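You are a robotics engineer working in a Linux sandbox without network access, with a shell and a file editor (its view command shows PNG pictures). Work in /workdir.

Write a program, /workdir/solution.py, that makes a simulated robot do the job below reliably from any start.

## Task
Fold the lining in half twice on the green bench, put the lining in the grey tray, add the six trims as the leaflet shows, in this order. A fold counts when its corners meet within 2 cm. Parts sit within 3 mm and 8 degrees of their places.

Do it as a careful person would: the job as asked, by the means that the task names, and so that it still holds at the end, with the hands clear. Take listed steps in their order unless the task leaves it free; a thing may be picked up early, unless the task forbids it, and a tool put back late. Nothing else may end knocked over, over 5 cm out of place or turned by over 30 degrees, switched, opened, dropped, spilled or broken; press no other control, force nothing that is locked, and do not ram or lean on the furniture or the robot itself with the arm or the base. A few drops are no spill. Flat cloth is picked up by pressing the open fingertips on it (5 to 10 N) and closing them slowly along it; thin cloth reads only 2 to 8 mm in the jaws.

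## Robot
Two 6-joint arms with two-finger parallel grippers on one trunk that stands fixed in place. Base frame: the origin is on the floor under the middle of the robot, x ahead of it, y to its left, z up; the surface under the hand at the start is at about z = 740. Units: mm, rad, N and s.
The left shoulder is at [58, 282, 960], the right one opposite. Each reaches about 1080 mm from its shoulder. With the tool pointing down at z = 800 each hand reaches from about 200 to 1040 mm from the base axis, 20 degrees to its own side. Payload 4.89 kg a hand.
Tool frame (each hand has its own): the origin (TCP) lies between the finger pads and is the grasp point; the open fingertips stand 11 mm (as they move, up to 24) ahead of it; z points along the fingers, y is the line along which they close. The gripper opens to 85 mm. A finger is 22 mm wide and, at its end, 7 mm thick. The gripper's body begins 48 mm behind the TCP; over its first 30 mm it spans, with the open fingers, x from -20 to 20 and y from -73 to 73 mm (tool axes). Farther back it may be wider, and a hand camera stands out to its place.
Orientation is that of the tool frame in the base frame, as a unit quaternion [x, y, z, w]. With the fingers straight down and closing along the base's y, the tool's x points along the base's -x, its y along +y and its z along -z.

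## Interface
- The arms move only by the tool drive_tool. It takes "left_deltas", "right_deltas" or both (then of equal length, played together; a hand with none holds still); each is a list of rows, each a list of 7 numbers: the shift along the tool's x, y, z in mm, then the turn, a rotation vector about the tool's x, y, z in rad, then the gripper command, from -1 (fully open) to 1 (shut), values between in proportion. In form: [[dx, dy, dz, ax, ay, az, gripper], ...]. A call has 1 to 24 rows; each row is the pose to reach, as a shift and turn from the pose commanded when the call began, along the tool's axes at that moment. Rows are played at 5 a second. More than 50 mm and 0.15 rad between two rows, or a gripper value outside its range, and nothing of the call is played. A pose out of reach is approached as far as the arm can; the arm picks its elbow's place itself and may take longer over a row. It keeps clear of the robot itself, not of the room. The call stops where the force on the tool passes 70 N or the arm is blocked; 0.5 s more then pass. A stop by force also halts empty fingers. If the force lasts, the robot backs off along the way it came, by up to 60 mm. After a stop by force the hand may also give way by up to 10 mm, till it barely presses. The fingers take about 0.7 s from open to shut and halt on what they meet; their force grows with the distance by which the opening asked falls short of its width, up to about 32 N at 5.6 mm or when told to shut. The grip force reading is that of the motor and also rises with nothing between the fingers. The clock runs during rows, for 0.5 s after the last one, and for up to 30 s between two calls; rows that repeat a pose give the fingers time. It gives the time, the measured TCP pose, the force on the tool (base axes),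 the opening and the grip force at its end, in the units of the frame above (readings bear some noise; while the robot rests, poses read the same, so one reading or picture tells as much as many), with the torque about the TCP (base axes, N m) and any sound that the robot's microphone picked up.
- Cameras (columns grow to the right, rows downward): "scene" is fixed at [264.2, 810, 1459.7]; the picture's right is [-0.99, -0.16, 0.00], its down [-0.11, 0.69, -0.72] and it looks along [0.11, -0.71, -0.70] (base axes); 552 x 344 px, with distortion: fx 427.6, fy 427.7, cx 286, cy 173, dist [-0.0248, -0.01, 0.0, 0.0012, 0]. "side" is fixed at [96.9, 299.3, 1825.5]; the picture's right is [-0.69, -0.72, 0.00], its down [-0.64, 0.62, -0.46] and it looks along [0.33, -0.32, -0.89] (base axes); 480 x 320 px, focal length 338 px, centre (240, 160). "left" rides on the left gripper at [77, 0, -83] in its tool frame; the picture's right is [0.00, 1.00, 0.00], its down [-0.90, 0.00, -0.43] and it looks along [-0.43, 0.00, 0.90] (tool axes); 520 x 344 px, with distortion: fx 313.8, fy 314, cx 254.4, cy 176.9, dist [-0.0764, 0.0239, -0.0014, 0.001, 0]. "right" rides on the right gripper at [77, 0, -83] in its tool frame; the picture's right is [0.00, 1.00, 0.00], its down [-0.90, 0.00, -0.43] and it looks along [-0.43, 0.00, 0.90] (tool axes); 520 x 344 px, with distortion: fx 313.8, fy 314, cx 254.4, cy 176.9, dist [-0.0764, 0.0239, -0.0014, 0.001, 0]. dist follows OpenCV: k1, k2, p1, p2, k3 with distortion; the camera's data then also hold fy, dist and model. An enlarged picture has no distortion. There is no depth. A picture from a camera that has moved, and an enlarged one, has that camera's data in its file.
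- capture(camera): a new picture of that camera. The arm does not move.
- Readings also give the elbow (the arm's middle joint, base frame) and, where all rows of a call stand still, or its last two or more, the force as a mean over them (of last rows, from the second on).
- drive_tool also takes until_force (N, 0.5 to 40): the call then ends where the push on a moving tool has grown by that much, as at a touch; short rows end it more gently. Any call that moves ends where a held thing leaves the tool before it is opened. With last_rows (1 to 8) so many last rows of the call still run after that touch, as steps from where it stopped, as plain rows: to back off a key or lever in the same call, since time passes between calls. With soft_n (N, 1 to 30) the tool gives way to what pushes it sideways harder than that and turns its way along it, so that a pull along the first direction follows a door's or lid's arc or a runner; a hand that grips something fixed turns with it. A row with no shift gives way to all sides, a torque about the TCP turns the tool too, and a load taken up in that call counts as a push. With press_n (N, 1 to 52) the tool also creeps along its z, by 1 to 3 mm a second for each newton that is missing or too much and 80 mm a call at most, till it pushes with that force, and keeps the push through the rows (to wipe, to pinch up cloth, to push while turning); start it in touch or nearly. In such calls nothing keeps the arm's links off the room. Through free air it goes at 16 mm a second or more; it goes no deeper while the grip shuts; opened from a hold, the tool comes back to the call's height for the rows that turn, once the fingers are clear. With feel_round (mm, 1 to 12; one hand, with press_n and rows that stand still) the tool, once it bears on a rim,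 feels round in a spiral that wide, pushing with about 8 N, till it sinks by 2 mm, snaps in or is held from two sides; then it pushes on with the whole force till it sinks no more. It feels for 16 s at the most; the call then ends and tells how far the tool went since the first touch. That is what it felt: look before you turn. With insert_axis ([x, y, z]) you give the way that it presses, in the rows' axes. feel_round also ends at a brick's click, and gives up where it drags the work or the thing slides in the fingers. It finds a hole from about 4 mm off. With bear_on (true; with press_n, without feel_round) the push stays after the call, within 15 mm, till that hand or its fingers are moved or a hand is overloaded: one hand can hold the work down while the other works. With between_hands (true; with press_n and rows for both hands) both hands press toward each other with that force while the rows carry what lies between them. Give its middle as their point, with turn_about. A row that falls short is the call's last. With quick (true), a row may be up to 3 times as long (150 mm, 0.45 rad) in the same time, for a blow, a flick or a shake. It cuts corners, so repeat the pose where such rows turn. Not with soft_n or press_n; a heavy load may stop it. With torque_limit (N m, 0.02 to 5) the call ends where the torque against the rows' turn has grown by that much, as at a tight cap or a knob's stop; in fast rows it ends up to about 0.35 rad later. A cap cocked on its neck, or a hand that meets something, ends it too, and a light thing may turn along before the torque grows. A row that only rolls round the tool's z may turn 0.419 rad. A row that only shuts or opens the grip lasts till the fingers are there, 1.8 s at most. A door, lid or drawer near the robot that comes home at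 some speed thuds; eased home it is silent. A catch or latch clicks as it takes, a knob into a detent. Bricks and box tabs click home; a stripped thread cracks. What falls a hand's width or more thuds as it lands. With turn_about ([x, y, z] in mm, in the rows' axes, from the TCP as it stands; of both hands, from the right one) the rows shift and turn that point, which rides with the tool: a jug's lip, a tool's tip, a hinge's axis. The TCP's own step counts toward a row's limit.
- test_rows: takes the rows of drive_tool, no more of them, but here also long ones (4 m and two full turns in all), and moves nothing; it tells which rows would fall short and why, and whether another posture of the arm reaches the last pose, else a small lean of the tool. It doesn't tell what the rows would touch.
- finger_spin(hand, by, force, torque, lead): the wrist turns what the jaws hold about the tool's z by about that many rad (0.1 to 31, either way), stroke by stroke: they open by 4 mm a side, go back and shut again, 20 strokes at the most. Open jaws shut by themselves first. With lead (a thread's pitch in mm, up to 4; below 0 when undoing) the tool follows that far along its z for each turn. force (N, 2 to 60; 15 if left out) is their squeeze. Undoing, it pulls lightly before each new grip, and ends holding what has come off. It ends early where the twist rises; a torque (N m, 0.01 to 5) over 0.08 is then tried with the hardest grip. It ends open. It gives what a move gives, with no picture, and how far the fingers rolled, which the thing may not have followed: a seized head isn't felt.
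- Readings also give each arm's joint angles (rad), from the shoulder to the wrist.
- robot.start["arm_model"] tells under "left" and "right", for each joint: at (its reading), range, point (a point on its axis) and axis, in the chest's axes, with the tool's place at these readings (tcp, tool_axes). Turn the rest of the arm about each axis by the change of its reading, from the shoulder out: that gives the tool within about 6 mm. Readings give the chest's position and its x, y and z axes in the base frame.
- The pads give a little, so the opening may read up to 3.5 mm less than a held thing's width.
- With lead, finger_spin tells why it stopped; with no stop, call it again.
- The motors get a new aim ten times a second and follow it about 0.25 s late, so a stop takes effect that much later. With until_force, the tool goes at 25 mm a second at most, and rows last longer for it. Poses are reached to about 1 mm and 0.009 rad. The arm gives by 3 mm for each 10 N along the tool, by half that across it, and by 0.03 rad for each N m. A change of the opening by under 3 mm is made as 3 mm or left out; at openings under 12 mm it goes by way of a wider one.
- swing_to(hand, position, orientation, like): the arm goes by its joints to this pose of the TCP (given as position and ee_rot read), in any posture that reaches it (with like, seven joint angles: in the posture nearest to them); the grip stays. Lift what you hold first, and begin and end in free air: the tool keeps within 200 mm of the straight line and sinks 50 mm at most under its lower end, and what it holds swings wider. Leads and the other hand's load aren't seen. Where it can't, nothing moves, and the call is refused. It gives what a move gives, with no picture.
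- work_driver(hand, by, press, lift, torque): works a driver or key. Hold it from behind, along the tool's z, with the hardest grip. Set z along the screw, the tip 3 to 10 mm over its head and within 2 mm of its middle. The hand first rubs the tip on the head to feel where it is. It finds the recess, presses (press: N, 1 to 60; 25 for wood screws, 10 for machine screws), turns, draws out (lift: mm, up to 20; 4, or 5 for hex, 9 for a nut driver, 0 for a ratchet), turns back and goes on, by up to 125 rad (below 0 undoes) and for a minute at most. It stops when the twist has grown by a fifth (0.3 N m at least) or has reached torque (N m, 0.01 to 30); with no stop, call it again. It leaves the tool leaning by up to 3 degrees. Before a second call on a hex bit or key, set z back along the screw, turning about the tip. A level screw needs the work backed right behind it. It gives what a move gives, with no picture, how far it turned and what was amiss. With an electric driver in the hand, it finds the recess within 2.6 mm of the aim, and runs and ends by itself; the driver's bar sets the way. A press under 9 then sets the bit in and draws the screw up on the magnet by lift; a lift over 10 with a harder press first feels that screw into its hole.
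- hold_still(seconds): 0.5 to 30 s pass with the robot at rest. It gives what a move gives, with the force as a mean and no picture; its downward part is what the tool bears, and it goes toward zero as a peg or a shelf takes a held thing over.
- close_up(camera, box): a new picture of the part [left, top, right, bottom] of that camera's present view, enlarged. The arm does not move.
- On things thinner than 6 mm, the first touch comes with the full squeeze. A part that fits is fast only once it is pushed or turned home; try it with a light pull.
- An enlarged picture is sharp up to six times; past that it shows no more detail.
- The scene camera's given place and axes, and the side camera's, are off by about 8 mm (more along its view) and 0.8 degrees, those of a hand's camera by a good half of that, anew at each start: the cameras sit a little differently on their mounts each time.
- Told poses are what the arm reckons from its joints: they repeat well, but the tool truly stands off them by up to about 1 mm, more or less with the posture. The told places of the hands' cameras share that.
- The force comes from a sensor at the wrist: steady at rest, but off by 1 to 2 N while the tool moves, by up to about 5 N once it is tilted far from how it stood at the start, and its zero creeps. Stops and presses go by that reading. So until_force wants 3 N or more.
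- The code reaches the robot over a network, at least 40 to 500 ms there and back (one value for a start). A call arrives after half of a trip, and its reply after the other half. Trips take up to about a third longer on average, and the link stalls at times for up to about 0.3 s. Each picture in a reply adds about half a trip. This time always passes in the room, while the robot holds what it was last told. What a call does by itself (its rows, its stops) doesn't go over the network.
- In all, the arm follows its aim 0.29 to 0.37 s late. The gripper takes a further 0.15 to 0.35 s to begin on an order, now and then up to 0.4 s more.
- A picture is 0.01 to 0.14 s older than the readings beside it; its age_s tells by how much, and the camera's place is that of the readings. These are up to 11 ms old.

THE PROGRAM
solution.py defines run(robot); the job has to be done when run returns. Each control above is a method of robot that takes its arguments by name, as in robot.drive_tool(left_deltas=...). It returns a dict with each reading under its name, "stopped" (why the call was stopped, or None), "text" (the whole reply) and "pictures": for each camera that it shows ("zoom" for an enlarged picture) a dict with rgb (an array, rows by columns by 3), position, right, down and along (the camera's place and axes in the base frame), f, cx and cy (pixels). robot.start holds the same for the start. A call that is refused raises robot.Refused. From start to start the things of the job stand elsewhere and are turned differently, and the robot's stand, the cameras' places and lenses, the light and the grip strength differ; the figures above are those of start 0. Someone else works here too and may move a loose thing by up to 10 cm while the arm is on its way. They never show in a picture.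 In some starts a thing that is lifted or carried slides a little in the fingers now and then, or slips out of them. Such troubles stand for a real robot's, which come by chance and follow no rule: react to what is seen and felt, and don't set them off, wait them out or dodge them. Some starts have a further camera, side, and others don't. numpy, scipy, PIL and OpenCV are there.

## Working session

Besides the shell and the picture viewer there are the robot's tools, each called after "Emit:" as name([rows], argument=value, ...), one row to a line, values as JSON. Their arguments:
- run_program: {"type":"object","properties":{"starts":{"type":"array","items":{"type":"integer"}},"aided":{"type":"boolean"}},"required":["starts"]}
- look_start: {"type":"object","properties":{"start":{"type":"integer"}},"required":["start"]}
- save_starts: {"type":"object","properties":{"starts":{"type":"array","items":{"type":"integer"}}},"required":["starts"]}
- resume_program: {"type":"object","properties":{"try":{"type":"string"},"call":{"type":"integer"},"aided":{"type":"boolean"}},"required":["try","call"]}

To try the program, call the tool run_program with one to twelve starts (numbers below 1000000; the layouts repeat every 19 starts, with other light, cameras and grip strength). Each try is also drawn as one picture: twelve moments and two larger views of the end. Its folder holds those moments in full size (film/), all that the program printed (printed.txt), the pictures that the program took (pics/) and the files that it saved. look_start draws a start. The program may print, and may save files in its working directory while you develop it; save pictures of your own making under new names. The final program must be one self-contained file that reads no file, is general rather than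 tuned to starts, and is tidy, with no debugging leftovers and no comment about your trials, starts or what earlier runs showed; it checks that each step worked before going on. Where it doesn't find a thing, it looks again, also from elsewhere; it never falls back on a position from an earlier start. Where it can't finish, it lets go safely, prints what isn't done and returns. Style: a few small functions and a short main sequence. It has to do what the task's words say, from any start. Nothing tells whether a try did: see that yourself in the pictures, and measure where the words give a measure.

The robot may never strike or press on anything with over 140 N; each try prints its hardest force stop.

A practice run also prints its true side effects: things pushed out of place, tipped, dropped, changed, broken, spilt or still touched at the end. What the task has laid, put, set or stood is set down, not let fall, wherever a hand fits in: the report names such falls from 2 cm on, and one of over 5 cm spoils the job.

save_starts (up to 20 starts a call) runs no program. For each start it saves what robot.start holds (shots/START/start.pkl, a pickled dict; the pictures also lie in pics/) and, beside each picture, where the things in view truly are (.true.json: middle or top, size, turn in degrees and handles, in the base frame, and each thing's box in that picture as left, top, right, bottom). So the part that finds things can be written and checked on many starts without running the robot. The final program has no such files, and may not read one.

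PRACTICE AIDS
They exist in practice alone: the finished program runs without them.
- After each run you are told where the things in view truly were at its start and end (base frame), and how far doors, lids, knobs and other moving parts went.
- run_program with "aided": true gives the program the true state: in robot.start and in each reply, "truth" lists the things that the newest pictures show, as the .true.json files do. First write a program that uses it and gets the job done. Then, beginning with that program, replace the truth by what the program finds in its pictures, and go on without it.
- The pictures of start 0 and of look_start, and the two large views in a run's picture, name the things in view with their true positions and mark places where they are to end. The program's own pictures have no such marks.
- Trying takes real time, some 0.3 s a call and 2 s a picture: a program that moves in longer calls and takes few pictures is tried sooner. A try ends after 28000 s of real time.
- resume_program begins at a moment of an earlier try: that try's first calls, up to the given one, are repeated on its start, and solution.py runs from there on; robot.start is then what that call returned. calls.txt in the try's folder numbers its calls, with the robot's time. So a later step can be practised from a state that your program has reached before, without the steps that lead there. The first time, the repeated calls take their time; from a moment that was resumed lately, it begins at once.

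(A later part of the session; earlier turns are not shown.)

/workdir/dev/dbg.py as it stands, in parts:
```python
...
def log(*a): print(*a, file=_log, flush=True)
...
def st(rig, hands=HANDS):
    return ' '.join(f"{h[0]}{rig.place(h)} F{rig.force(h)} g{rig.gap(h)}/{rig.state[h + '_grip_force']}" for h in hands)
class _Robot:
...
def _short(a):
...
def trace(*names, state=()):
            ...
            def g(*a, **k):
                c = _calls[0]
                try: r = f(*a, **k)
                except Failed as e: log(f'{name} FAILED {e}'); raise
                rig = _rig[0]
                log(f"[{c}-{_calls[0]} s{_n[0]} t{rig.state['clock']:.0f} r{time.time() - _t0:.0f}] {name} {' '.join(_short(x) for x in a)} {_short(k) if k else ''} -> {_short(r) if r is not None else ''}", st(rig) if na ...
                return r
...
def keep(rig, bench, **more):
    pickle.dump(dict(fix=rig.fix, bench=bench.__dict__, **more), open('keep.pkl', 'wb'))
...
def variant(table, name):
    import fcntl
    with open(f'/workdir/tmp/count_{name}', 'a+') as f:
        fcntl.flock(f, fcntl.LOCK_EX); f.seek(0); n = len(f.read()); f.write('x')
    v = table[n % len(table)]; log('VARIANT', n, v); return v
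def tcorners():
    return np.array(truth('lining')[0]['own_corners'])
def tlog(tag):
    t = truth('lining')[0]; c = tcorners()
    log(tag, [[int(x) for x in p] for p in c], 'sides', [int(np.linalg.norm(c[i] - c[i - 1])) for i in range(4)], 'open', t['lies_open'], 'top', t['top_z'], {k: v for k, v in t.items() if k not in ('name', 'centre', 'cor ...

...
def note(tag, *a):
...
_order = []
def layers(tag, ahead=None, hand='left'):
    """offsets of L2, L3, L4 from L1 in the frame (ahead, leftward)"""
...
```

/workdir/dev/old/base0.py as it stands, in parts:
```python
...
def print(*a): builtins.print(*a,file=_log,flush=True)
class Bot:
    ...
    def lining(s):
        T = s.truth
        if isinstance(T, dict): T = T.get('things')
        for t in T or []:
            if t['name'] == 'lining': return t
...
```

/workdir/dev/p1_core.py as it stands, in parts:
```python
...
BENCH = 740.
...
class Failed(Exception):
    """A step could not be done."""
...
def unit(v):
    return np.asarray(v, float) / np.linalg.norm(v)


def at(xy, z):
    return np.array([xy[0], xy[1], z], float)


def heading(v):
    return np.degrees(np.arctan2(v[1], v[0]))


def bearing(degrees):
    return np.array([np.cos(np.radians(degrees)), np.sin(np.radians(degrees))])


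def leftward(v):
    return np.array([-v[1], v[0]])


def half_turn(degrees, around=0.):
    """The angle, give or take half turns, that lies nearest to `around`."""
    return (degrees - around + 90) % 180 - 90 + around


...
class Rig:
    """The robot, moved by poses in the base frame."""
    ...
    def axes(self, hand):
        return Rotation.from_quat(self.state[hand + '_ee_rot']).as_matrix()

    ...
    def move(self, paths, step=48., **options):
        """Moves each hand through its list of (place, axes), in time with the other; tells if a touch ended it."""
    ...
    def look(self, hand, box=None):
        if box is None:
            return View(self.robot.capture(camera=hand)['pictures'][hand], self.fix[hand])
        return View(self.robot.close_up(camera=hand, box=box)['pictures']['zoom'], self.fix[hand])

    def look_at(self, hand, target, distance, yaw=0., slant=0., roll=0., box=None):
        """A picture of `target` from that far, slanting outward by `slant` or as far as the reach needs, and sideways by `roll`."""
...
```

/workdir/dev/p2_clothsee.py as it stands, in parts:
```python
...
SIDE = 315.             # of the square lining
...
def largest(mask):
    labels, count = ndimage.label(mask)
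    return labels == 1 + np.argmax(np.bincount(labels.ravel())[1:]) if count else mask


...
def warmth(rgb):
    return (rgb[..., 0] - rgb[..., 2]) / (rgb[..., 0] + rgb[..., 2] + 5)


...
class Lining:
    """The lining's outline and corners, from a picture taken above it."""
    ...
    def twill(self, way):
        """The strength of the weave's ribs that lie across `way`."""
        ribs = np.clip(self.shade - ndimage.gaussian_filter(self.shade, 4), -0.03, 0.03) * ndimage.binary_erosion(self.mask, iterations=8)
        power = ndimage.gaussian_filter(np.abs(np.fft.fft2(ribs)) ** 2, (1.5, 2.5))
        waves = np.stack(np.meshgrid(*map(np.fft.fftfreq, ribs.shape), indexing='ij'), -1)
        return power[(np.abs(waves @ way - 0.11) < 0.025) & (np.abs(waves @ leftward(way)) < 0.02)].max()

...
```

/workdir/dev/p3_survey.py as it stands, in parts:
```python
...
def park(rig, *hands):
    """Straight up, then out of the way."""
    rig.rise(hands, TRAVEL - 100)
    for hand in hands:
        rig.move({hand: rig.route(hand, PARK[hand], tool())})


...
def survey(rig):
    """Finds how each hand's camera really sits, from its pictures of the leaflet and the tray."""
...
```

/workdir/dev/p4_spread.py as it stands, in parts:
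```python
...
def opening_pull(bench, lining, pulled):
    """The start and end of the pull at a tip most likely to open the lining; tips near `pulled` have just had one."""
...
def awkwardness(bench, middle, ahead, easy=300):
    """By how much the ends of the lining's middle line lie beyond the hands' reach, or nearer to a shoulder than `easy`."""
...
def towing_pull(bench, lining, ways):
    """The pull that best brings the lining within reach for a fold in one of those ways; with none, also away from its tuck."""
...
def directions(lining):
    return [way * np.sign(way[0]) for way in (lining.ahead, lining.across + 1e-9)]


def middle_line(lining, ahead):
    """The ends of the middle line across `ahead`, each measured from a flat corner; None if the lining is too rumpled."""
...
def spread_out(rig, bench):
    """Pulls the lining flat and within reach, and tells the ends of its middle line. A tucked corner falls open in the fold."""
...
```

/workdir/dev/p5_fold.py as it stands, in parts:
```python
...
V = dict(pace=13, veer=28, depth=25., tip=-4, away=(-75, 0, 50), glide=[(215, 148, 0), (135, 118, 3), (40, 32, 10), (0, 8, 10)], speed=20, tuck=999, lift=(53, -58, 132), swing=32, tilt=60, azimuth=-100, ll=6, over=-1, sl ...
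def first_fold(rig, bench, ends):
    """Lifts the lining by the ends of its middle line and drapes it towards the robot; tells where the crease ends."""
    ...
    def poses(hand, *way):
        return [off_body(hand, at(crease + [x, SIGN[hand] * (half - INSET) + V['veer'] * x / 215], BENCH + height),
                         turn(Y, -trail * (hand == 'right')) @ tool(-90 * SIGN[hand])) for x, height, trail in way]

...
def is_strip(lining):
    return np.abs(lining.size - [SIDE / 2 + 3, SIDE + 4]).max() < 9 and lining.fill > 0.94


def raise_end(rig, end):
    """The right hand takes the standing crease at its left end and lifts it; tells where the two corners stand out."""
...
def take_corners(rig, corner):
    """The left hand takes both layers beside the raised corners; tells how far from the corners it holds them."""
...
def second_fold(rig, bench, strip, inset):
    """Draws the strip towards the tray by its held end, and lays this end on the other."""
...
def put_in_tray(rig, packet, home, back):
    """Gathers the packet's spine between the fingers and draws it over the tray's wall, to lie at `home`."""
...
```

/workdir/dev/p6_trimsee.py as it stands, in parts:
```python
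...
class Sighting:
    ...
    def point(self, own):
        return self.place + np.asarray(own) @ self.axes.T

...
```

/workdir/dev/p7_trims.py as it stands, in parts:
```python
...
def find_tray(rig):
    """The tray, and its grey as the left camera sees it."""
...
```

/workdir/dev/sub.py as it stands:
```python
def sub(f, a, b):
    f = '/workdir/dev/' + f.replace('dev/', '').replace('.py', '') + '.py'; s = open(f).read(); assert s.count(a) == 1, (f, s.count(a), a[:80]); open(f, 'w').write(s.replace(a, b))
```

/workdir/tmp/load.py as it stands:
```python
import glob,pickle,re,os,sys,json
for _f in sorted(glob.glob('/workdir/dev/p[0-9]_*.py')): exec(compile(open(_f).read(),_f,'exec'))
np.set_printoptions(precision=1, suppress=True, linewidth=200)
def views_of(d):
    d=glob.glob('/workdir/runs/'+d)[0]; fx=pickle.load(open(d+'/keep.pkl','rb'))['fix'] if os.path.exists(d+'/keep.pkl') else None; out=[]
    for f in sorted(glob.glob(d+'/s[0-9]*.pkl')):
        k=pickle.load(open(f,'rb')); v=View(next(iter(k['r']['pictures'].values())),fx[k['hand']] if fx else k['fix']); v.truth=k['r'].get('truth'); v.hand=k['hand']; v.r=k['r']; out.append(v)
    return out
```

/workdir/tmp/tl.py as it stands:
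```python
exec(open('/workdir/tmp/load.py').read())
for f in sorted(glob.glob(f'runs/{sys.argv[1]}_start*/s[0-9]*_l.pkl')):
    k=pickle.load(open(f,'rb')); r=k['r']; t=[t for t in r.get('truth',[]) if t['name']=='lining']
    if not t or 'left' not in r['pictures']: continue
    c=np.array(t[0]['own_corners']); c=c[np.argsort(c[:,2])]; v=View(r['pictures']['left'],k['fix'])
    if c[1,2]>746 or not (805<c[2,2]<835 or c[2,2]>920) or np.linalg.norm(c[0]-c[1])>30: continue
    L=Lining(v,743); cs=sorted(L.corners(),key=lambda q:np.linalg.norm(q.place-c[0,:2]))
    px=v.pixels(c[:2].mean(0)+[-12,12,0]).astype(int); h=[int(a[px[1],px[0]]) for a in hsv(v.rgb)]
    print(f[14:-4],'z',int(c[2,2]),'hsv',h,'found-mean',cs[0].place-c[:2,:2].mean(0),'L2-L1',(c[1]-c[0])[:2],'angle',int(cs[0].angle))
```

View /workdir/tmp/a.png

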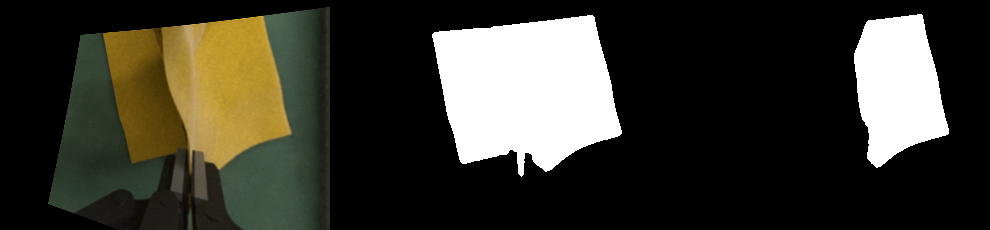

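```bash
cd /workdir
cat > tmp/ed.py <<'EOF'
from sub import sub
sub('p2_clothsee', "largest((warmth(soft) > warmth(rim)) & (near < 15)))", "largest((warmth(soft) > warmth(rim)) & (near < 15) | ndimage.binary_erosion(core, iterations=5)))")
sub('p1_core', "    def move(self, paths, step=48., **options):", "    def move(self, paths, step=48., tries=25, **options):")
sub('p1_core', """            if last is not None:
                rest = min(first + last + 2, count + (not self.state['stopped']))
                return self.move({hand: track[rest:] for hand, track in poses.items()}, step, **options)
""", """            if last is not None and not tries:
                raise Failed('an arm could not get where it had to')
            if last is not None:
                rest = min(first + last + 2, count + (not self.state['stopped']))
                return self.move({hand: track[rest:] for hand, track in poses.items()}, step, tries - 1, **options)
""")
sub('p4_spread', '''def towing_pull(bench, lining, ways):
    """The pull that best brings the lining within reach for a fold in one of those ways; with none, also away from its tuck."""
''', '''def towing_pull(bench, lining, ahead, flat):
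    """The pull that best brings the lining within reach for a fold along `ahead`; unless it is flat, also away from its tuck."""
''')
sub('p4_spread', '''        cost = min(np.mean([awkwardness(bench, middle + off, bearing(heading(ahead) + turned + more), 460)
                            for off, more in (([12, 0], 4), ([-12, -12], -4))]) for ahead in ways or directions(lining))
''', '''        cost = np.mean([awkwardness(bench, middle + off, bearing(half_turn(heading(ahead) + turned + more)), 460)
                        for off, more in (([12, 0], 4), ([-12, -12], -4))])
''')
sub('p4_spread', "cost if ways else", "cost if flat else")
sub('p4_spread', '''def directions(lining):
    return [way * np.sign(way[0]) for way in (lining.ahead, lining.across + 1e-9)]
''', '''def folding_way(lining):
    """The direction of the first fold. The twill makes the halves hang askew; folded this way, the inner layer falls short and nests."""
    way = max((lining.ahead, lining.across), key=lambda way: lining.twill(bearing(heading(way) + 45)))
    return bearing(half_turn(heading(way)))
''')
sub('p4_spread', '''        ways = [ahead for ahead in directions(lining) if middle_line(lining, ahead)]
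        best = min(ways, key=lambda ahead: awkwardness(bench, lining.middle, ahead), default=None)
        if ways and awkwardness(bench, lining.middle, best) <= 4 * towed:
            return middle_line(lining, best)
        area, guess, towed = lining.area, lining.centre, towed + bool(ways)
        try:
            tow = ways or (idle % 2 and lining.area > 0.6 * SIDE ** 2)
            start, end = towing_pull(bench, lining, ways) if tow else opening_pull(bench, lining, pulled[-2:])
''', '''        ahead = folding_way(lining)
        ends = middle_line(lining, ahead)
        if ends and awkwardness(bench, lining.middle, ahead) <= 4 * towed:
            return ends
        area, guess, towed = lining.area, lining.centre, towed + bool(ends)
        try:
            tow = ends or (idle % 2 and lining.area > 0.6 * SIDE ** 2)
            start, end = towing_pull(bench, lining, ahead, bool(ends)) if tow else opening_pull(bench, lining, pulled[-2:])
''')
sub('p5_fold', "veer=28, depth=25., tip=-4,", "depth=28., tip=-4,")
sub('p5_fold', " + V['veer'] * x / 215]", "]")
sub('p5_fold', "ll=6, over=-1,", "ll=11, over=7,")
sub('p5_fold', "[-22, -15]", "[-18, -10]")
sub('p5_fold', "[-40, 25]", "[-40, 35]")
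sub('p5_fold', "sweep=((20, 14, 0), (50, 14, 0))", "sweep=((25, 20, 1), (45, 25, 0.5))")
sub('p5_fold', "    note('step', 'right off')\n", "")
sub('p5_fold', "    note('step', 'left open')\n", "")
sub('p5_fold', "    note('step', 'swept')\n", "")
sub('dbg', "            _calls[0] += 1\n", "            _calls[0] += 1\n            if _calls[0] > CAP[0]: raise SystemExit('calls')\n")
sub('dbg', "_last = [{}]\n", "_last = [{}]; CAP = [420]\n")
EOF
PYTHONPATH=dev python3 tmp/ed.py; cat > dev/e56.py <<'EOF'
trace('find_lining', 'first_fold', 'raise_end', 'take_corners', 'second_fold', 'put_in_tray', 'survey', 'put_down', 'opening_pull', 'towing_pull', state=('pinch', 'slide'))
def run(robot):
    V.update(variant([dict()], 'e56'))
    rig = Rig(robot); bench = survey(rig); keep(rig, bench); log('site', bench.site, 'spot', bench.spot, 'wall', bench.wall)
    try:
        tray = find_tray(rig); park(rig, 'left')
        ends = spread_out(rig, bench); tlog('RESULT flat'); flat = tcorners()
        end = first_fold(rig, bench, ends)
        strip = find_lining(rig, end + [60, -140]); tlog('RESULT strip ' + str(is_strip(strip)) + str(strip.size))
        order(flat, ends)
        if not is_strip(strip): return
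        middle = second_fold(rig, bench, strip, take_corners(rig, raise_end(rig, end)))
        packet = find_lining(rig, middle); layers('packet ' + _short(packet).split('[\'')[0], packet.ahead); tlog('RESULT packet')
        rig.look_at('right', at(packet.middle, BENCH), 280); park(rig, 'right')
        home = tray.point([-60, 0, 0])[:2]
        put_in_tray(rig, packet, home, tray.axes[:2, 1])
        packet = Lining(rig.look_at('left', at(home, BENCH), 300), 750); layers('tray ' + _short(packet).split('[\'')[0], packet.ahead); tlog('RESULT tray')
    except Failed as e:
        log('RESULT FAILED', e, st(rig)); rig.look('left'); rig.look('right')
    except Exception as e:
        import traceback; log('RESULT CRASH', traceback.format_exc()[-300:]); return
_fl = find_lining
def find_lining(rig, *a):
    if rig.state['clock'] > 520: raise RuntimeError('time')
    return _fl(rig, *a)
EOF
cat >> dev/dbg.py <<'EOF'
def order(flat, ends):
    """L1..L4 from the flat lining: near right, far right, far left, near left"""
    side = unit(ends['left'] - ends['right']); mid = (ends['left'] + ends['right']) / 2
    u, v = (flat[:, :2] - mid) @ -leftward(side), (flat[:, :2] - mid) @ side
    _order[:] = [int(np.argmax(a * u + b * v)) for a, b in ((-1, -1), (1, -1), (1, 1), (-1, 1))]
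    log('ORDER', _order, 'heading', round(heading(side) - 90))
EOF
cat > tmp/cl.py <<'EOF'
import re,glob,sys,numpy as np,ast
def arr(l,pre=''): return np.array(ast.literal_eval(re.search(pre+r'(\[\[.*?\]\])',l).group(1)),float)
def vec(s): return np.array([float(x) for x in s.replace(',',' ').split()])
def f2(v): return '('+','.join(str(int(round(x))) for x in v)+')'
for f in sorted(glob.glob(f'runs/{sys.argv[1]}_*/log.txt')):
    L=open(f).read().split('\n'); last=lambda key:[l for l in L if key in l][-1]
    acts=''.join('o' if '] opening_pull' in l else 't' if '] towing_pull' in l else 'X' if 'its limit' in l else 'F' if '] first_fold' in l else 'r' if '] raise_end' in l else 'S' if '] second_fold' in l else 'T' if '] put_in_tray' in l else '!' if 'FAILED' in l else '' for l in L)
    var=[l for l in L if l.startswith('VARIANT')]
    print(f[14:-8],re.sub("[{}':]",'',var[0].split(' ',2)[2]) if var else '',acts,'t',re.findall(r' t(\d+) r',' '.join(L))[-1],end=' ')
    try:
        ol=last('ORDER'); o=ast.literal_eval(re.search(r'\[.*\]',ol)[0]); print('h',ol.split()[-1],end=' ')
        s=last('RESULT strip'); c=arr(s)[o]
        print(re.search(r'strip (\w)',s)[1],'L',f2((c[2]-c[3])[:2]),'R',f2((c[1]-c[0])[:2]),end=' ')
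        cl=last('NOTE corner'); c2=arr(cl,'TRUE ')[o]; d=c2[2]-c2[3]
        print('up',f2([d@v for v in ([.84,-.05,.54],[.2,-.9,-.4],[.51,.4,-.76])]),end=' ')
        h=[vec(a) for a in re.findall(r'array\(\[(.*?)\]\)',last('NOTE held'))]; tl=last('NOTE tail'); ins=vec(re.findall(r'\[([-\d. ]+)\]',tl.split('TRUE')[0])[1])
        print('ins',f2(ins),'true',*[f2(-a[[0,2]]) for a in h],end=' ')
        for tag in ('packet','tray'):
            l=last('LAY '+tag); m=re.search(r'size\[(.*?)\] fill \S+ rot (\S+) +(\(.*= \d+)',l); print('|',f2(vec(m[1])),'r'+m[2],m[3],end=' ')
            if tag=='packet': print('g',re.search(r' g([\d.]+)',[l for l in L if '] pinch' in l][-1])[1],end=' ')
    except Exception as ex: pass
    print(*[l[7:70] for l in L if l.startswith(('RESULT FAILED','RESULT CRASH'))])
EOF
dev/mk e56; python3 tmp/tl.py 065 | grep 504
```

```text
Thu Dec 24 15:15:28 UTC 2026
checked 1507 lines DUPLICATES {'find_lining'}
504/s032_l z 938 hsv [22, 205, 178] found-mean [ 1.2 -2.2] L2-L1 [ 4. -6.] angle 91
504/s033_l z 813 hsv [21, 221, 97] found-mean [-0.3 -2.7] L2-L1 [ 5. -5.] angle 88
504/s034_l z 813 hsv [22, 219, 99] found-mean [-0.4 -2.7] L2-L1 [ 5. -5.] angle 88
```

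Emit:
run_program(starts=[506,507,508,509,510,511,512,513,516,519,520,522], aided=true)

```text
start 506: the program ran to its end; ended at 382 s after 228 calls; force stops 2, the hardest at 70 N; side effects: none; picture: runs/076_start506/film.png
truly, at the start (base frame, mm): lining middle [437.0, -505.0, 757.0], its own corners [[404.0, -528.0, 741.0], [350.0, -473.0, 741.0], [394.0, -463.0, 773.0], [513.0, -596.0, 741.0]], 28% lying open; green bench top [670.0, 75.0, 740.0], turned 90.0 degrees; grey tray top [410.0, 120.0, 746.0], turned -90.0 degrees; small webbing roll middle [490.0, 392.0, 761.0], turned 176.0 degrees; small thread cone middle [588.0, 473.0, 759.0], turned -164.0 degrees; zip tape roll middle [501.0, 302.0, 764.0], turned 120.0 degrees; wound bobbin middle [412.0, 380.0, 755.0], turned -90.0 degrees; wound bobbin middle [409.0, 332.0, 755.0], turned 83.0 degrees; strap buckle middle [327.0, 366.0, 759.0], turned 7.0 degrees; tray leaflet middle [740.0, -60.0, 873.0], turned -90.0 degrees; grey tray middle [470.0, 120.0, 774.0], turned -90.0 degrees; trims board middle [465.0, 340.0, 747.0], turned -90.0 degrees
truly, at the end (base frame, mm): lining middle [465.0, -372.0, 742.0], its own corners [[289.0, -502.0, 741.0], [346.0, -193.0, 741.0], [505.0, -272.0, 741.0], [601.0, -549.0, 741.0]], 89% lying open; green bench top [670.0, 75.0, 740.0], turned 90.0 degrees; grey tray top [410.0, 120.0, 746.0], turned -90.0 degrees; small webbing roll middle [490.0, 392.0, 761.0], turned 176.0 degrees; small thread cone middle [588.0, 473.0, 759.0], turned -164.0 degrees; zip tape roll middle [501.0, 302.0, 764.0], turned 120.0 degrees; wound bobbin middle [412.0, 380.0, 755.0], turned -90.0 degrees; wound bobbin middle [409.0, 332.0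, 755.0], turned 83.0 degrees; strap buckle middle [327.0, 366.0, 759.0], turned 7.0 degrees; trims board middle [465.0, 340.0, 747.0], turned -90.0 degrees; grey tray middle [470.0, 120.0, 774.0], turned -90.0 degrees

start 507: the program ran to its end; ended at 397 s after 204 calls; force stops 0; side effects: none; picture: runs/076_start507/film.png
truly, at the start (base frame, mm): lining middle [448.0, -456.0, 754.0], its own corners [[422.0, -498.0, 741.0], [353.0, -455.0, 741.0], [413.0, -302.0, 741.0], [549.0, -519.0, 741.0]], 37% lying open; green bench top [620.0, 125.0, 740.0], turned 90.0 degrees; grey tray top [360.0, 170.0, 746.0], turned -90.0 degrees; small webbing roll middle [539.0, 377.0, 761.0], turned 18.0 degrees; small thread cone middle [550.0, 485.0, 784.0], turned 137.0 degrees; zip tape roll middle [397.0, 363.0, 764.0], turned 83.0 degrees; wound bobbin middle [425.0, 426.0, 755.0], turned 8.0 degrees; wound bobbin middle [328.0, 362.0, 755.0], turned -126.0 degrees; strap buckle middle [265.0, 361.0, 755.0], turned -177.0 degrees; grey tray middle [420.0, 170.0, 774.0], turned -90.0 degrees; trims board middle [414.0, 404.0, 747.0], turned -94.0 degrees; tray leaflet middle [690.0, -10.0, 873.0], turned -90.0 degrees
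truly, at the end (base frame, mm): lining middle [344.0, 162.0, 751.0], its own corners [[397.0, 70.0, 748.0], [397.0, 65.0, 747.0], [409.0, 90.0, 748.0], [383.0, 71.0, 749.0]], 26% lying open; grey tray top [360.0, 170.0, 746.0], turned -90.0 degrees; small webbing roll middle [539.0, 377.0, 761.0], turned 18.0 degrees; small thread cone middle [550.0, 485.0, 784.0], turned 137.0 degrees; zip tape roll middle [397.0, 363.0, 764.0], turned 83.0 degrees; wound bobbin middle [425.0, 426.0, 755.0], turned 8.0 degrees; wound bobbin middle [328.0, 362.0, 755.0], turned -126.0 degrees; strap buckle middle [265.0, 361.0, 755.0], turned -177.0 degrees; grey tray middle [420.0, 170.0, 774.0], turned -90.0 degrees; trims board middle [414.0, 404.0, 747.0], turned -94.0 degrees; tray leaflet middle [690.0, -10.0, 873.0], turned -90.0 degrees

start 508: the program ran to its end; ended at 391 s after 212 calls; force stops 0; side effects: none; picture: runs/076_start508/film.png
truly, at the start (base frame, mm): lining middle [443.0, -378.0, 754.0], its own corners [[403.0, -411.0, 740.0], [352.0, -354.0, 741.0], [453.0, -216.0, 741.0], [525.0, -474.0, 741.0]], 38% lying open; green bench top [620.0, 125.0, 740.0], turned 90.0 degrees; grey tray top [360.0, 170.0, 746.0], turned -90.0 degrees; small webbing roll middle [523.0, 372.0, 761.0], turned 145.0 degrees; small thread cone middle [513.0, 456.0, 788.0], turned -179.0 degrees; zip tape roll middle [428.0, 389.0, 764.0], turned -166.0 degrees; wound bobbin middle [362.0, 430.0, 755.0], turned -90.0 degrees; wound bobbin middle [359.0, 326.0, 755.0], turned -111.0 degrees; strap buckle middle [305.0, 436.0, 758.0], turned -111.0 degrees; tray leaflet middle [690.0, -10.0, 873.0], turned -90.0 degrees; trims board middle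 [415.0, 390.0, 747.0], turned -90.0 degrees; grey tray middle [420.0, 170.0, 774.0], turned -90.0 degrees; roll of pouch cloth middle [854.0, -400.0, 782.0], turned -180.0 degrees; roll of pouch cloth middle [969.0, -410.0, 790.0], turned -180.0 degrees
truly, at the end (base frame, mm): lining middle [362.0, 156.0, 749.0], its own corners [[444.0, 102.0, 747.0], [425.0, 70.0, 748.0], [431.0, 70.0, 748.0], [426.0, 71.0, 747.0]], 28% lying open; green bench top [620.0, 125.0, 740.0], turned 90.0 degrees; grey tray top [360.0, 170.0, 746.0], turned -90.0 degrees; small webbing roll middle [523.0, 372.0, 761.0], turned 145.0 degrees; small thread cone middle [513.0, 456.0, 788.0], turned -179.0 degrees; zip tape roll middle [428.0, 389.0, 764.0], turned -166.0 degrees; wound bobbin middle [362.0, 430.0, 755.0], turned -90.0 degrees; wound bobbin middle [359.0, 326.0, 755.0], turned -111.0 degrees; strap buckle middle [305.0, 436.0, 758.0], turned -111.0 degrees; grey tray middle [420.0, 170.0, 774.0], turned -90.0 degrees; trims board middle [415.0, 390.0, 747.0], turned -90.0 degrees; tray leaflet middle [690.0, -10.0, 873.0], turned -90.0 degrees

start 509: the program ran to its end; ended at 389 s after 196 calls; force stops 0; side effects: none; picture: runs/076_start509/film.png
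truly, at the start (base frame, mm): lining middle [479.0, -492.0, 757.0], its own corners [[443.0, -518.0, 741.0], [434.0, -497.0, 758.0], [440.0, -371.0, 741.0], [587.0, -550.0, 741.0]], 31% lying open; green bench top [670.0, 75.0, 740.0], turned 90.0 degrees; grey tray top [410.0, 120.0, 746.0], turned -90.0 degrees; small webbing roll middle [611.0, 299.0, 761.0], turned -123.0 degrees; small thread cone middle [539.0, 429.0, 784.0], turned -84.0 degrees; zip tape roll middle [480.0, 305.0, 764.0], turned -90.0 degrees; wound bobbin middle [370.0, 293.0, 755.0], turned 114.0 degrees; wound bobbin middle [411.0, 358.0, 755.0], turned -111.0 degrees; strap buckle middle [332.0, 344.0, 760.0], turned -177.0 degrees; grey tray middle [470.0, 120.0, 774.0], turned -90.0 degrees; trims board middle [465.0, 340.0, 747.0], turned -90.0 degrees; tray leaflet middle [740.0, -60.0, 873.0], turned -90.0 degrees
truly, at the end (base frame, mm): lining middle [404.0, 107.0, 749.0], its own corners [[463.0, 15.0, 747.0], [462.0, 15.0, 747.0], [484.0, 54.0, 747.0], [450.0, 15.0, 749.0]], 28% lying open; green bench top [670.0, 75.0, 740.0], turned 90.0 degrees; grey tray top [410.0, 120.0, 746.0], turned -90.0 degrees; small webbing roll middle [611.0, 299.0, 761.0], turned -123.0 degrees; small thread cone middle [539.0, 429.0, 784.0], turned -84.0 degrees; zip tape roll middle [480.0, 305.0, 764.0], turned -90.0 degrees; wound bobbin middle [370.0, 293.0, 755.0], turned 114.0 degrees; wound bobbin middle [411.0, 358.0, 755.0], turned -111.0 degrees; strap buckle middle [332.0, 344.0, 760.0], turned -177.0 degrees; grey tray middle [470.0, 120.0, 774.0], turned -90.0 degrees; trims board middle [465.0, 340.0, 747.0], turned -90.0 degrees; tray leaflet middle [740.0, -60.0, 873.0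], turned -90.0 degrees

start 510: the program ran to its end; ended at 365 s after 197 calls; force stops 0; side effects: none; picture: runs/076_start510/film.png
truly, at the start (base frame, mm): lining middle [484.0, -421.0, 756.0], its own corners [[457.0, -460.0, 741.0], [389.0, -440.0, 767.0], [439.0, -271.0, 741.0], [590.0, -468.0, 741.0]], 36% lying open; green bench top [670.0, 75.0, 740.0], turned 90.0 degrees; grey tray top [410.0, 120.0, 746.0], turned -90.0 degrees; small webbing roll middle [594.0, 299.0, 761.0], turned -92.0 degrees; small thread cone middle [627.0, 428.0, 783.0], turned 105.0 degrees; zip tape roll middle [484.0, 303.0, 764.0], turned -92.0 degrees; wound bobbin middle [418.0, 380.0, 755.0], turned -92.0 degrees; wound bobbin middle [432.0, 329.0, 755.0], turned -75.0 degrees; strap buckle middle [324.0, 328.0, 757.0], turned -50.0 degrees; grey tray middle [470.0, 120.0, 774.0], turned -90.0 degrees; tray leaflet middle [740.0, -60.0, 873.0], turned -90.0 degrees; trims board middle [470.0, 338.0, 747.0], turned -92.0 degrees; roll of pouch cloth middle [904.0, -450.0, 782.0], turned -180.0 degrees
truly, at the end (base frame, mm): lining middle [404.0, 108.0, 749.0], its own corners [[484.0, 53.0, 747.0], [458.0, 17.0, 749.0], [467.0, 16.0, 748.0], [466.0, 19.0, 747.0]], 28% lying open; green bench top [670.0, 75.0, 740.0], turned 90.0 degrees; grey tray top [410.0, 120.0, 746.0], turned -90.0 degrees; small webbing roll middle [594.0, 299.0, 761.0], turned -92.0 degrees; small thread cone middle [627.0, 428.0, 783.0], turned 105.0 degrees; zip tape roll middle [484.0, 303.0, 764.0], turned -92.0 degrees; wound bobbin middle [418.0, 380.0, 755.0], turned -92.0 degrees; wound bobbin middle [432.0, 329.0, 755.0], turned -75.0 degrees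; strap buckle middle [324.0, 328.0, 757.0], turned -50.0 degrees; grey tray middle [470.0, 120.0, 774.0], turned -90.0 degrees; trims board middle [470.0, 338.0, 747.0], turned -92.0 degrees; tray leaflet middle [740.0, -60.0, 873.0], turned -90.0 degrees

start 511: the program ran to its end; ended at 450 s after 247 calls; force stops 0; side effects: none; picture: runs/076_start511/film.png
truly, at the start (base frame, mm): lining middle [485.0, -383.0, 756.0], its own corners [[445.0, -404.0, 741.0], [433.0, -383.0, 754.0], [452.0, -308.0, 743.0], [557.0, -458.0, 741.0]], 26% lying open; green bench top [620.0, 125.0, 740.0], turned 90.0 degrees; grey tray top [360.0, 170.0, 746.0], turned -90.0 degrees; small webbing roll middle [543.0, 357.0, 761.0], turned -89.0 degrees; small thread cone middle [447.0, 481.0, 784.0], turned -148.0 degrees; zip tape roll middle [425.0, 341.0, 764.0], turned -79.0 degrees; wound bobbin middle [363.0, 428.0, 755.0], turned -89.0 degrees; wound bobbin middle [364.0, 363.0, 755.0], turned -89.0 degrees; strap buckle middle [275.0, 368.0, 758.0], turned 126.0 degrees; grey tray middle [420.0, 170.0, 774.0], turned -90.0 degrees; tray leaflet middle [692.0, -66.0, 873.0], turned -90.0 degrees; trims board middle [417.0, 389.0, 747.0], turned -89.0 degrees
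truly, at the end (base frame, mm): lining middle [358.0, 168.0, 750.0], its own corners [[437.0, 97.0, 747.0], [436.0, 94.0, 747.0], [425.0, 88.0, 747.0], [408.0, 85.0, 747.0]], 26% lying open; green bench top [620.0, 125.0, 740.0], turned 90.0 degrees; grey tray top [360.0, 170.0, 746.0], turned -90.0 degrees; small webbing roll middle [543.0, 357.0, 761.0], turned -89.0 degrees; small thread cone middle [447.0, 481.0, 784.0], turned -148.0 degrees; zip tape roll middle [425.0, 341.0, 764.0], turned -79.0 degrees; wound bobbin middle [363.0, 428.0, 755.0], turned -89.0 degrees; wound bobbin middle [364.0, 363.0, 755.0], turned -89.0 degrees; strap buckle middle [275.0, 368.0, 758.0], turned 126.0 degrees; grey tray middle [420.0, 170.0, 774.0], turned -90.0 degrees; trims board middle [417.0, 389.0, 747.0], turned -89.0 degrees; tray leaflet middle [692.0, -66.0, 873.0], turned -90.0 degrees

start 512: the program ran to its end; ended at 347 s after 188 calls; force stops 0; side effects: none; picture: runs/076_start512/film.png
truly, at the start (base frame, mm): lining middle [455.0, -415.0, 754.0], its own corners [[419.0, -426.0, 741.0], [384.0, -369.0, 742.0], [472.0, -260.0, 741.0], [524.0, -518.0, 741.0]], 36% lying open; green bench top [670.0, 75.0, 740.0], turned 90.0 degrees; grey tray top [410.0, 120.0, 746.0], turned -90.0 degrees; small webbing roll middle [580.0, 369.0, 761.0], turned -60.0 degrees; small thread cone middle [481.0, 385.0, 788.0], turned 36.0 degrees; zip tape roll middle [480.0, 293.0, 764.0], turned -135.0 degrees; wound bobbin middle [412.0, 380.0, 755.0], turned -90.0 degrees; wound bobbin middle [382.0, 281.0, 755.0], turned -16.0 degrees; strap buckle middle [348.0, 382.0, 758.0], turned 25.0 degrees; grey tray middle [470.0, 120.0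, 774.0], turned -90.0 degrees; roll of pouch cloth middle [904.0, -450.0, 782.0], turned -180.0 degrees; trims board middle [465.0, 340.0, 747.0], turned -90.0 degrees; tray leaflet middle [740.0, -60.0, 873.0], turned -90.0 degrees; roll of pouch cloth middle [1019.0, -460.0, 790.0], turned -180.0 degrees
truly, at the end (base frame, mm): lining middle [406.0, 109.0, 749.0], its own corners [[481.0, 49.0, 748.0], [460.0, 17.0, 749.0], [466.0, 15.0, 748.0], [464.0, 19.0, 747.0]], 28% lying open; green bench top [670.0, 75.0, 740.0], turned 90.0 degrees; grey tray top [410.0, 120.0, 746.0], turned -90.0 degrees; small webbing roll middle [580.0, 369.0, 761.0], turned -60.0 degrees; small thread cone middle [481.0, 385.0, 788.0], turned 36.0 degrees; zip tape roll middle [480.0, 293.0, 764.0], turned -135.0 degrees; wound bobbin middle [412.0, 380.0, 755.0], turned -90.0 degrees; wound bobbin middle [382.0, 281.0, 755.0], turned -16.0 degrees; strap buckle middle [348.0, 382.0, 758.0], turned 25.0 degrees; grey tray middle [470.0, 120.0, 774.0], turned -90.0 degrees; trims board middle [465.0, 340.0, 747.0], turned -90.0 degrees; tray leaflet middle [740.0, -60.0, 873.0], turned -90.0 degrees

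start 513: the program ran to its end; ended at 326 s after 168 calls; force stops 0; side effects: lining is still touched; picture: runs/076_start513/film.png
truly, at the start (base frame, mm): lining middle [407.0, -355.0, 753.0], its own corners [[380.0, -401.0, 741.0], [317.0, -346.0, 741.0], [361.0, -203.0, 741.0], [522.0, -417.0, 741.0]], 38% lying open; green bench top [620.0, 125.0, 740.0], turned 90.0 degrees; grey tray top [360.0, 170.0, 746.0], turned -90.0 degrees; small webbing roll middle [540.0, 433.0, 761.0], turned -9.0 degrees; small thread cone middle [466.0, 446.0, 788.0], turned -84.0 degrees; zip tape roll middle [418.0, 368.0, 764.0], turned -84.0 degrees; wound bobbin middle [406.0, 421.0, 755.0], turned 35.0 degrees; wound bobbin middle [357.0, 361.0, 755.0], turned -50.0 degrees; strap buckle middle [247.0, 392.0, 755.0], turned 75.0 degrees; tray leaflet middle [690.0, -10.0, 873.0], turned -90.0 degrees; grey tray middle [420.0, 170.0, 774.0], turned -90.0 degrees; trims board middle [400.0, 401.0, 747.0], turned -84.0 degrees
truly, at the end (base frame, mm): lining middle [440.0, -185.0, 767.0], its own corners [[459.0, -31.0, 748.0], [458.0, -37.0, 766.0], [515.0, -328.0, 741.0], [507.0, -327.0, 741.0]], 38% lying open; green bench top [620.0, 125.0, 740.0], turned 90.0 degrees; grey tray top [360.0, 170.0, 746.0], turned -90.0 degrees; small webbing roll middle [540.0, 433.0, 761.0], turned -9.0 degrees; small thread cone middle [466.0, 446.0, 788.0], turned -84.0 degrees; zip tape roll middle [418.0, 368.0, 764.0], turned -84.0 degrees; wound bobbin middle [406.0, 421.0, 755.0], turned 35.0 degrees; wound bobbin middle [357.0, 361.0, 755.0], turned -50.0 degrees; strap buckle middle [247.0, 392.0, 755.0], turned 75.0 degrees; grey tray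 middle [420.0, 170.0, 774.0], turned -90.0 degrees; tray leaflet middle [690.0, -10.0, 873.0], turned -90.0 degrees; trims board middle [400.0, 401.0, 747.0], turned -84.0 degrees

start 516: the program ran to its end; ended at 403 s after 212 calls; force stops 0; side effects: none; picture: runs/076_start516/film.png
truly, at the start (base frame, mm): lining middle [524.0, -470.0, 755.0], its own corners [[510.0, -512.0, 741.0], [435.0, -485.0, 744.0], [473.0, -320.0, 741.0], [630.0, -528.0, 741.0]], 36% lying open; green bench top [720.0, 25.0, 740.0], turned 90.0 degrees; grey tray top [460.0, 70.0, 746.0], turned -90.0 degrees; small webbing roll middle [608.0, 373.0, 760.0], turned -4.0 degrees; small thread cone middle [434.0, 339.0, 788.0], turned 68.0 degrees; zip tape roll middle [547.0, 258.0, 764.0], turned -88.0 degrees; wound bobbin middle [497.0, 314.0, 755.0], turned 154.0 degrees; wound bobbin middle [479.0, 265.0, 755.0], turned -88.0 degrees; strap buckle middle [360.0, 263.0, 753.0], turned -165.0 degrees; grey tray middle [520.0, 70.0, 774.0], turned -90.0 degrees; trims board middle [531.0, 292.0, 747.0], turned -88.0 degrees; tray leaflet middle [790.0, -110.0, 873.0], turned -90.0 degrees
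truly, at the end (base frame, mm): lining middle [457.0, 55.0, 748.0], its own corners [[542.0, 4.0, 747.0], [517.0, -31.0, 749.0], [526.0, -31.0, 748.0], [523.0, -30.0, 747.0]], 28% lying open; green bench top [720.0, 25.0, 740.0], turned 90.0 degrees; grey tray top [460.0, 70.0, 746.0], turned -90.0 degrees; small webbing roll middle [608.0, 373.0, 760.0], turned -4.0 degrees; small thread cone middle [434.0, 339.0, 788.0], turned 68.0 degrees; zip tape roll middle [547.0, 258.0, 764.0], turned -88.0 degrees; wound bobbin middle [497.0, 314.0, 755.0], turned 154.0 degrees; wound bobbin middle [479.0, 265.0, 755.0], turned -88.0 degrees; strap buckle middle [360.0, 263.0, 753.0], turned -165.0 degrees; grey tray middle [520.0, 70.0, 774.0], turned -90.0 degrees; trims board middle [531.0, 292.0, 747.0], turned -88.0 degrees; tray leaflet middle [790.0, -110.0, 873.0], turned -90.0 degrees

start 519: the program ran to its end; ended at 372 s after 197 calls; force stops 0; side effects: none; picture: runs/076_start519/film.png
truly, at the start (base frame, mm): lining middle [458.0, -534.0, 754.0], its own corners [[429.0, -572.0, 741.0], [367.0, -522.0, 742.0], [404.0, -438.0, 749.0], [570.0, -592.0, 741.0]], 33% lying open; green bench top [620.0, 25.0, 740.0], turned 90.0 degrees; grey tray top [360.0, 70.0, 746.0], turned -90.0 degrees; small webbing roll middle [564.0, 312.0, 761.0], turned 98.0 degrees; small thread cone middle [442.0, 431.0, 759.0], turned -173.0 degrees; zip tape roll middle [418.0, 240.0, 764.0], turned -80.0 degrees; wound bobbin middle [317.0, 251.0, 755.0], turned -170.0 degrees; wound bobbin middle [321.0, 328.0, 755.0], turned 23.0 degrees; strap buckle middle [245.0, 306.0, 752.0], turned -90.0 degrees; tray leaflet middle [690.0, -110.0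, 873.0], turned -90.0 degrees; grey tray middle [420.0, 70.0, 774.0], turned -90.0 degrees; roll of pouch cloth middle [854.0, -500.0, 782.0], turned -180.0 degrees; trims board middle [415.0, 290.0, 747.0], turned -90.0 degrees; roll of pouch cloth middle [969.0, -510.0, 790.0], turned -180.0 degrees
truly, at the end (base frame, mm): lining middle [346.0, 65.0, 749.0], its own corners [[403.0, -33.0, 747.0], [401.0, -34.0, 747.0], [412.0, -5.0, 749.0], [386.0, -27.0, 749.0]], 27% lying open; green bench top [620.0, 25.0, 740.0], turned 90.0 degrees; grey tray top [360.0, 70.0, 746.0], turned -90.0 degrees; small webbing roll middle [564.0, 312.0, 761.0], turned 98.0 degrees; small thread cone middle [442.0, 431.0, 759.0], turned -173.0 degrees; zip tape roll middle [418.0, 240.0, 764.0], turned -80.0 degrees; wound bobbin middle [317.0, 251.0, 755.0], turned -170.0 degrees; wound bobbin middle [321.0, 328.0, 755.0], turned 23.0 degrees; strap buckle middle [245.0, 306.0, 752.0], turned -90.0 degrees; grey tray middle [420.0, 70.0, 774.0], turned -90.0 degrees; trims board middle [415.0, 290.0, 747.0], turned -90.0 degrees; tray leaflet middle [690.0, -110.0, 873.0], turned -90.0 degrees

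start 520: the program ran to its end; ended at 348 s after 189 calls; force stops 0; side effects: none; picture: runs/076_start520/film.png
truly, at the start (base frame, mm): lining middle [359.0, -552.0, 758.0], its own corners [[320.0, -564.0, 741.0], [282.0, -499.0, 750.0], [344.0, -476.0, 791.0], [409.0, -660.0, 741.0]], 29% lying open; green bench top [620.0, 25.0, 740.0], turned 90.0 degrees; grey tray top [360.0, 70.0, 746.0], turned -90.0 degrees; small webbing roll middle [563.0, 351.0, 761.0], turned -111.0 degrees; small thread cone middle [469.0, 333.0, 788.0], turned -87.0 degrees; zip tape roll middle [418.0, 257.0, 764.0], turned -87.0 degrees; wound bobbin middle [400.0, 317.0, 755.0], turned -38.0 degrees; wound bobbin middle [349.0, 264.0, 755.0], turned -87.0 degrees; strap buckle middle [271.0, 353.0, 755.0], turned 64.0 degrees; tray leaflet middle [690.0, -110.0, 873.0], turned -90.0 degrees; roll of pouch cloth middle [854.0, -500.0, 782.0], turned -180.0 degrees; grey tray middle [420.0, 70.0, 774.0], turned -90.0 degrees; trims board middle [401.0, 291.0, 747.0], turned -87.0 degrees; roll of pouch cloth middle [969.0, -510.0, 790.0], turned -180.0 degrees
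truly, at the end (base frame, mm): lining middle [438.0, -276.0, 742.0], its own corners [[492.0, -443.0, 741.0], [527.0, -424.0, 741.0], [508.0, -108.0, 741.0], [514.0, -130.0, 742.0]], 53% lying open; green bench top [620.0, 25.0, 740.0], turned 90.0 degrees; grey tray top [360.0, 70.0, 746.0], turned -90.0 degrees; small webbing roll middle [563.0, 351.0, 761.0], turned -111.0 degrees; small thread cone middle [469.0, 333.0, 788.0], turned -87.0 degrees; zip tape roll middle [418.0, 257.0, 764.0], turned -87.0 degrees; wound bobbin middle [400.0, 317.0, 755.0], turned -38.0 degrees; wound bobbin middle [349.0, 264.0, 755.0], turned -87.0 degrees; strap buckle middle [271.0, 353.0, 755.0], turned 64.0 degrees; trims board middle [401.0, 291.0, 747.0], turned -87.0 degrees; tray leaflet middle [690.0, -110.0, 873.0], turned -90.0 degrees

start 522: the program ran to its end; ended at 343 s after 180 calls; force stops 0; side effects: none; picture: runs/076_start522/film.png
truly, at the start (base frame, mm): lining middle [388.0, -389.0, 755.0], its own corners [[360.0, -418.0, 741.0], [299.0, -371.0, 745.0], [355.0, -286.0, 741.0], [481.0, -476.0, 741.0]], 32% lying open; green bench top [620.0, 175.0, 740.0], turned 90.0 degrees; grey tray top [360.0, 220.0, 746.0], turned -90.0 degrees; small webbing roll middle [570.0, 451.0, 761.0], turned 163.0 degrees; small thread cone middle [461.0, 476.0, 788.0], turned -113.0 degrees; zip tape roll middle [417.0, 391.0, 764.0], turned -4.0 degrees; wound bobbin middle [399.0, 465.0, 755.0], turned 105.0 degrees; wound bobbin middle [362.0, 415.0, 755.0], turned -90.0 degrees; strap buckle middle [279.0, 424.0, 759.0], turned 163.0 degrees; tray leaflet middle [690.0, 40.0, 873.0], turned -90.0 degrees; grey tray middle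 [420.0, 220.0, 774.0], turned -90.0 degrees; trims board middle [415.0, 440.0, 747.0], turned -90.0 degrees
truly, at the end (base frame, mm): lining middle [369.0, 221.0, 749.0], its own corners [[440.0, 145.0, 747.0], [444.0, 146.0, 747.0], [457.0, 170.0, 747.0], [437.0, 145.0, 748.0]], 27% lying open; green bench top [620.0, 175.0, 740.0], turned 90.0 degrees; grey tray top [360.0, 220.0, 746.0], turned -90.0 degrees; small webbing roll middle [570.0, 451.0, 761.0], turned 163.0 degrees; small thread cone middle [461.0, 476.0, 788.0], turned -113.0 degrees; zip tape roll middle [417.0, 391.0, 764.0], turned -4.0 degrees; wound bobbin middle [399.0, 465.0, 755.0], turned 105.0 degrees; wound bobbin middle [362.0, 415.0, 755.0], turned -90.0 degrees; strap buckle middle [279.0, 424.0, 759.0], turned 163.0 degrees; grey tray middle [420.0, 220.0, 774.0], turned -90.0 degrees; trims board middle [415.0, 440.0, 747.0], turned -90.0 degrees; tray leaflet middle [690.0, 40.0, 873.0], turned -90.0 degrees
```

```bash
cd /workdir; python3 tmp/cl.py 076
```

```text
506  oootoototX!ototX!otototo! t 380 FAILED the lining could not be spread flat l[ 450.   380.3 1079
507  ooootottFrST t 393 h -34 T L (4,-6) R (3,1) up (3,5,-2) ins (30,22) true (27,19) (30,23) | (169,161) r18 (2,2) (-10,-1) (-6,-1) = 11 g 2.3 | (161,166) r-12 (-1,5) (-15,3) (7,27) = 32 
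508  ooototttttFrST t 388 h 51 T L (2,-4) R (8,-6) up (-1,4,-1) ins (30,22) true (29,20) (30,23) | (160,162) r6 (6,-3) (2,-1) (5,1) = 6 g 5.3 | (170,169) r-4 (5,-1) (-1,-1) (16,32) = 37 
509  ooootttFrST t 385 h -40 T L (5,-6) R (4,-4) up (0,7,-2) ins (30,22) true (26,17) (30,23) | (166,162) r16 (2,-2) (-7,-1) (-2,-2) = 8 g 2.0 | (169,173) r-8 (1,0) (-12,-2) (16,42) = 51 
510  ooootttFrST t 362 h 44 T L (8,-5) R (2,-9) up (0,6,0) ins (30,22) true (29,18) (30,24) | (160,162) r8 (1,-6) (-5,-2) (0,-1) = 7 g 2.0 | (170,175) r-8 (1,-3) (-8,-3) (13,36) = 44 
511  ootootootootttFrST t 447 h -32 T L (5,-8) R (2,-2) up (8,4,-22) ins (31,16) true (6,12) (27,12) | (171,166) r8 (1,1) (-27,-12) (-9,-5) = 30 g 3.7 | (167,161) r-3 (1,3) (-28,-10) (-11,-7) = 31 
512  ooootttFrST t 343 h 48 T L (7,-5) R (5,-8) up (0,4,0) ins (30,23) true (30,22) (30,26) | (160,163) r9 (4,-7) (0,-1) (2,0) = 7 g 1.9 | (170,174) r-9 (3,-4) (-4,-3) (12,32) = 38 
513  ooooottttFr!! t 317 h 47 T L (4,0) R (8,-4) up (1,-4,-20) FAILED the lining is not in the fingers l[460.8 -27.7 803.3] F[
516  oootttttotFrST t 399 h 50 T L (7,-3) R (5,-2) up (0,3,-1) ins (30,22) true (29,19) (32,22) | (161,160) r11 (4,0) (-2,-1) (2,3) = 6 g 2.0 | (172,174) r-3 (3,-1) (-6,-1) (17,35) = 43 
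519  oooottttFrST t 368 h -36 T L (6,-7) R (4,-5) up (1,7,-1) ins (30,23) true (27,18) (29,25) | (163,163) r12 (4,-2) (-4,0) (1,2) = 8 g 1.9 | (161,169) r-10 (2,1) (-16,4) (6,31) = 34 
520  oootttttttF t 347 h -39 F L (6,-22) R (-35,-19) 
522  oootttFrST t 340 h -45 T L (7,-9) R (-4,-5) up (-3,5,-2) ins (30,22) true (28,22) (31,28) | (164,162) r17 (-3,-4) (-7,-2) (-3,-5) = 7 g 2.4 | (170,163) r3 (-4,-1) (-7,-1) (14,23) = 32 
```

```bash
cd /workdir
cat tmp/seq2.py; python3 tmp/seq2.py 076 506:0,520:0 11 125
```

```text
import sys,glob,pickle,cv2,numpy as np,re
exec(open('/workdir/dev/p1_core.py').read()); exec(open('/workdir/dev/p2_clothsee.py').read())
# usage: seq2.py run start:first,... ncols size [stride]: plan crops of find_lining results, with the pull that follows
run=sys.argv[1]; n=int(sys.argv[3]); S=int(sys.argv[4]); rows=[]
for s in sys.argv[2].split(','):
    s,first=(s+':0').split(':')[:2]
    d=glob.glob(f'/workdir/runs/{run}_start{s}')[0]; ims=[]; k0=0; c=None
    for l in open(d+'/log.txt').read().replace('\n [',' [').split('\n'):
        m=re.match(r'\[\d+-\d+ s(\d+).*find_lining.*c\[ *([-\d.]+) +([-\d.]+) *\] size',l)
        if m:
            k0+=1; c=None
            if k0<=int(first) or len(ims)>=n: continue
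            k=pickle.load(open(glob.glob(f'{d}/s{int(m[1]):03d}_?.pkl')[0],'rb')); v=View(next(iter(k['r']['pictures'].values())),k['fix'])
            c=np.array([float(m[2]),float(m[3])]); im=v.plan(c-240,[480,480],742,480/S)[:S,:S][::-1,::-1,::-1].copy()
            cv2.putText(im,f'{s} s{m[1]} {c[0]:.0f},{c[1]:.0f}',(2,10),0,.35,(255,255,255)); ims.append(im)
        elif '] slide' in l and c is not None:
            p=np.array(re.findall(r'-?\d+\.?\d*',l.split('] slide')[1])[:4],float).reshape(2,2); q=((c+240-p)*S/480).astype(int)[:,::-1]
            cv2.arrowedLine(ims[-1],tuple(map(int,q[0])),tuple(map(int,q[1])),(0,0,255),1,tipLength=.2)
    rows.append(np.hstack(ims+[np.zeros((S,S,3),np.uint8)]*(n-len(ims))))
cv2.imwrite('/workdir/tmp/a.png',np.vstack(rows))
```

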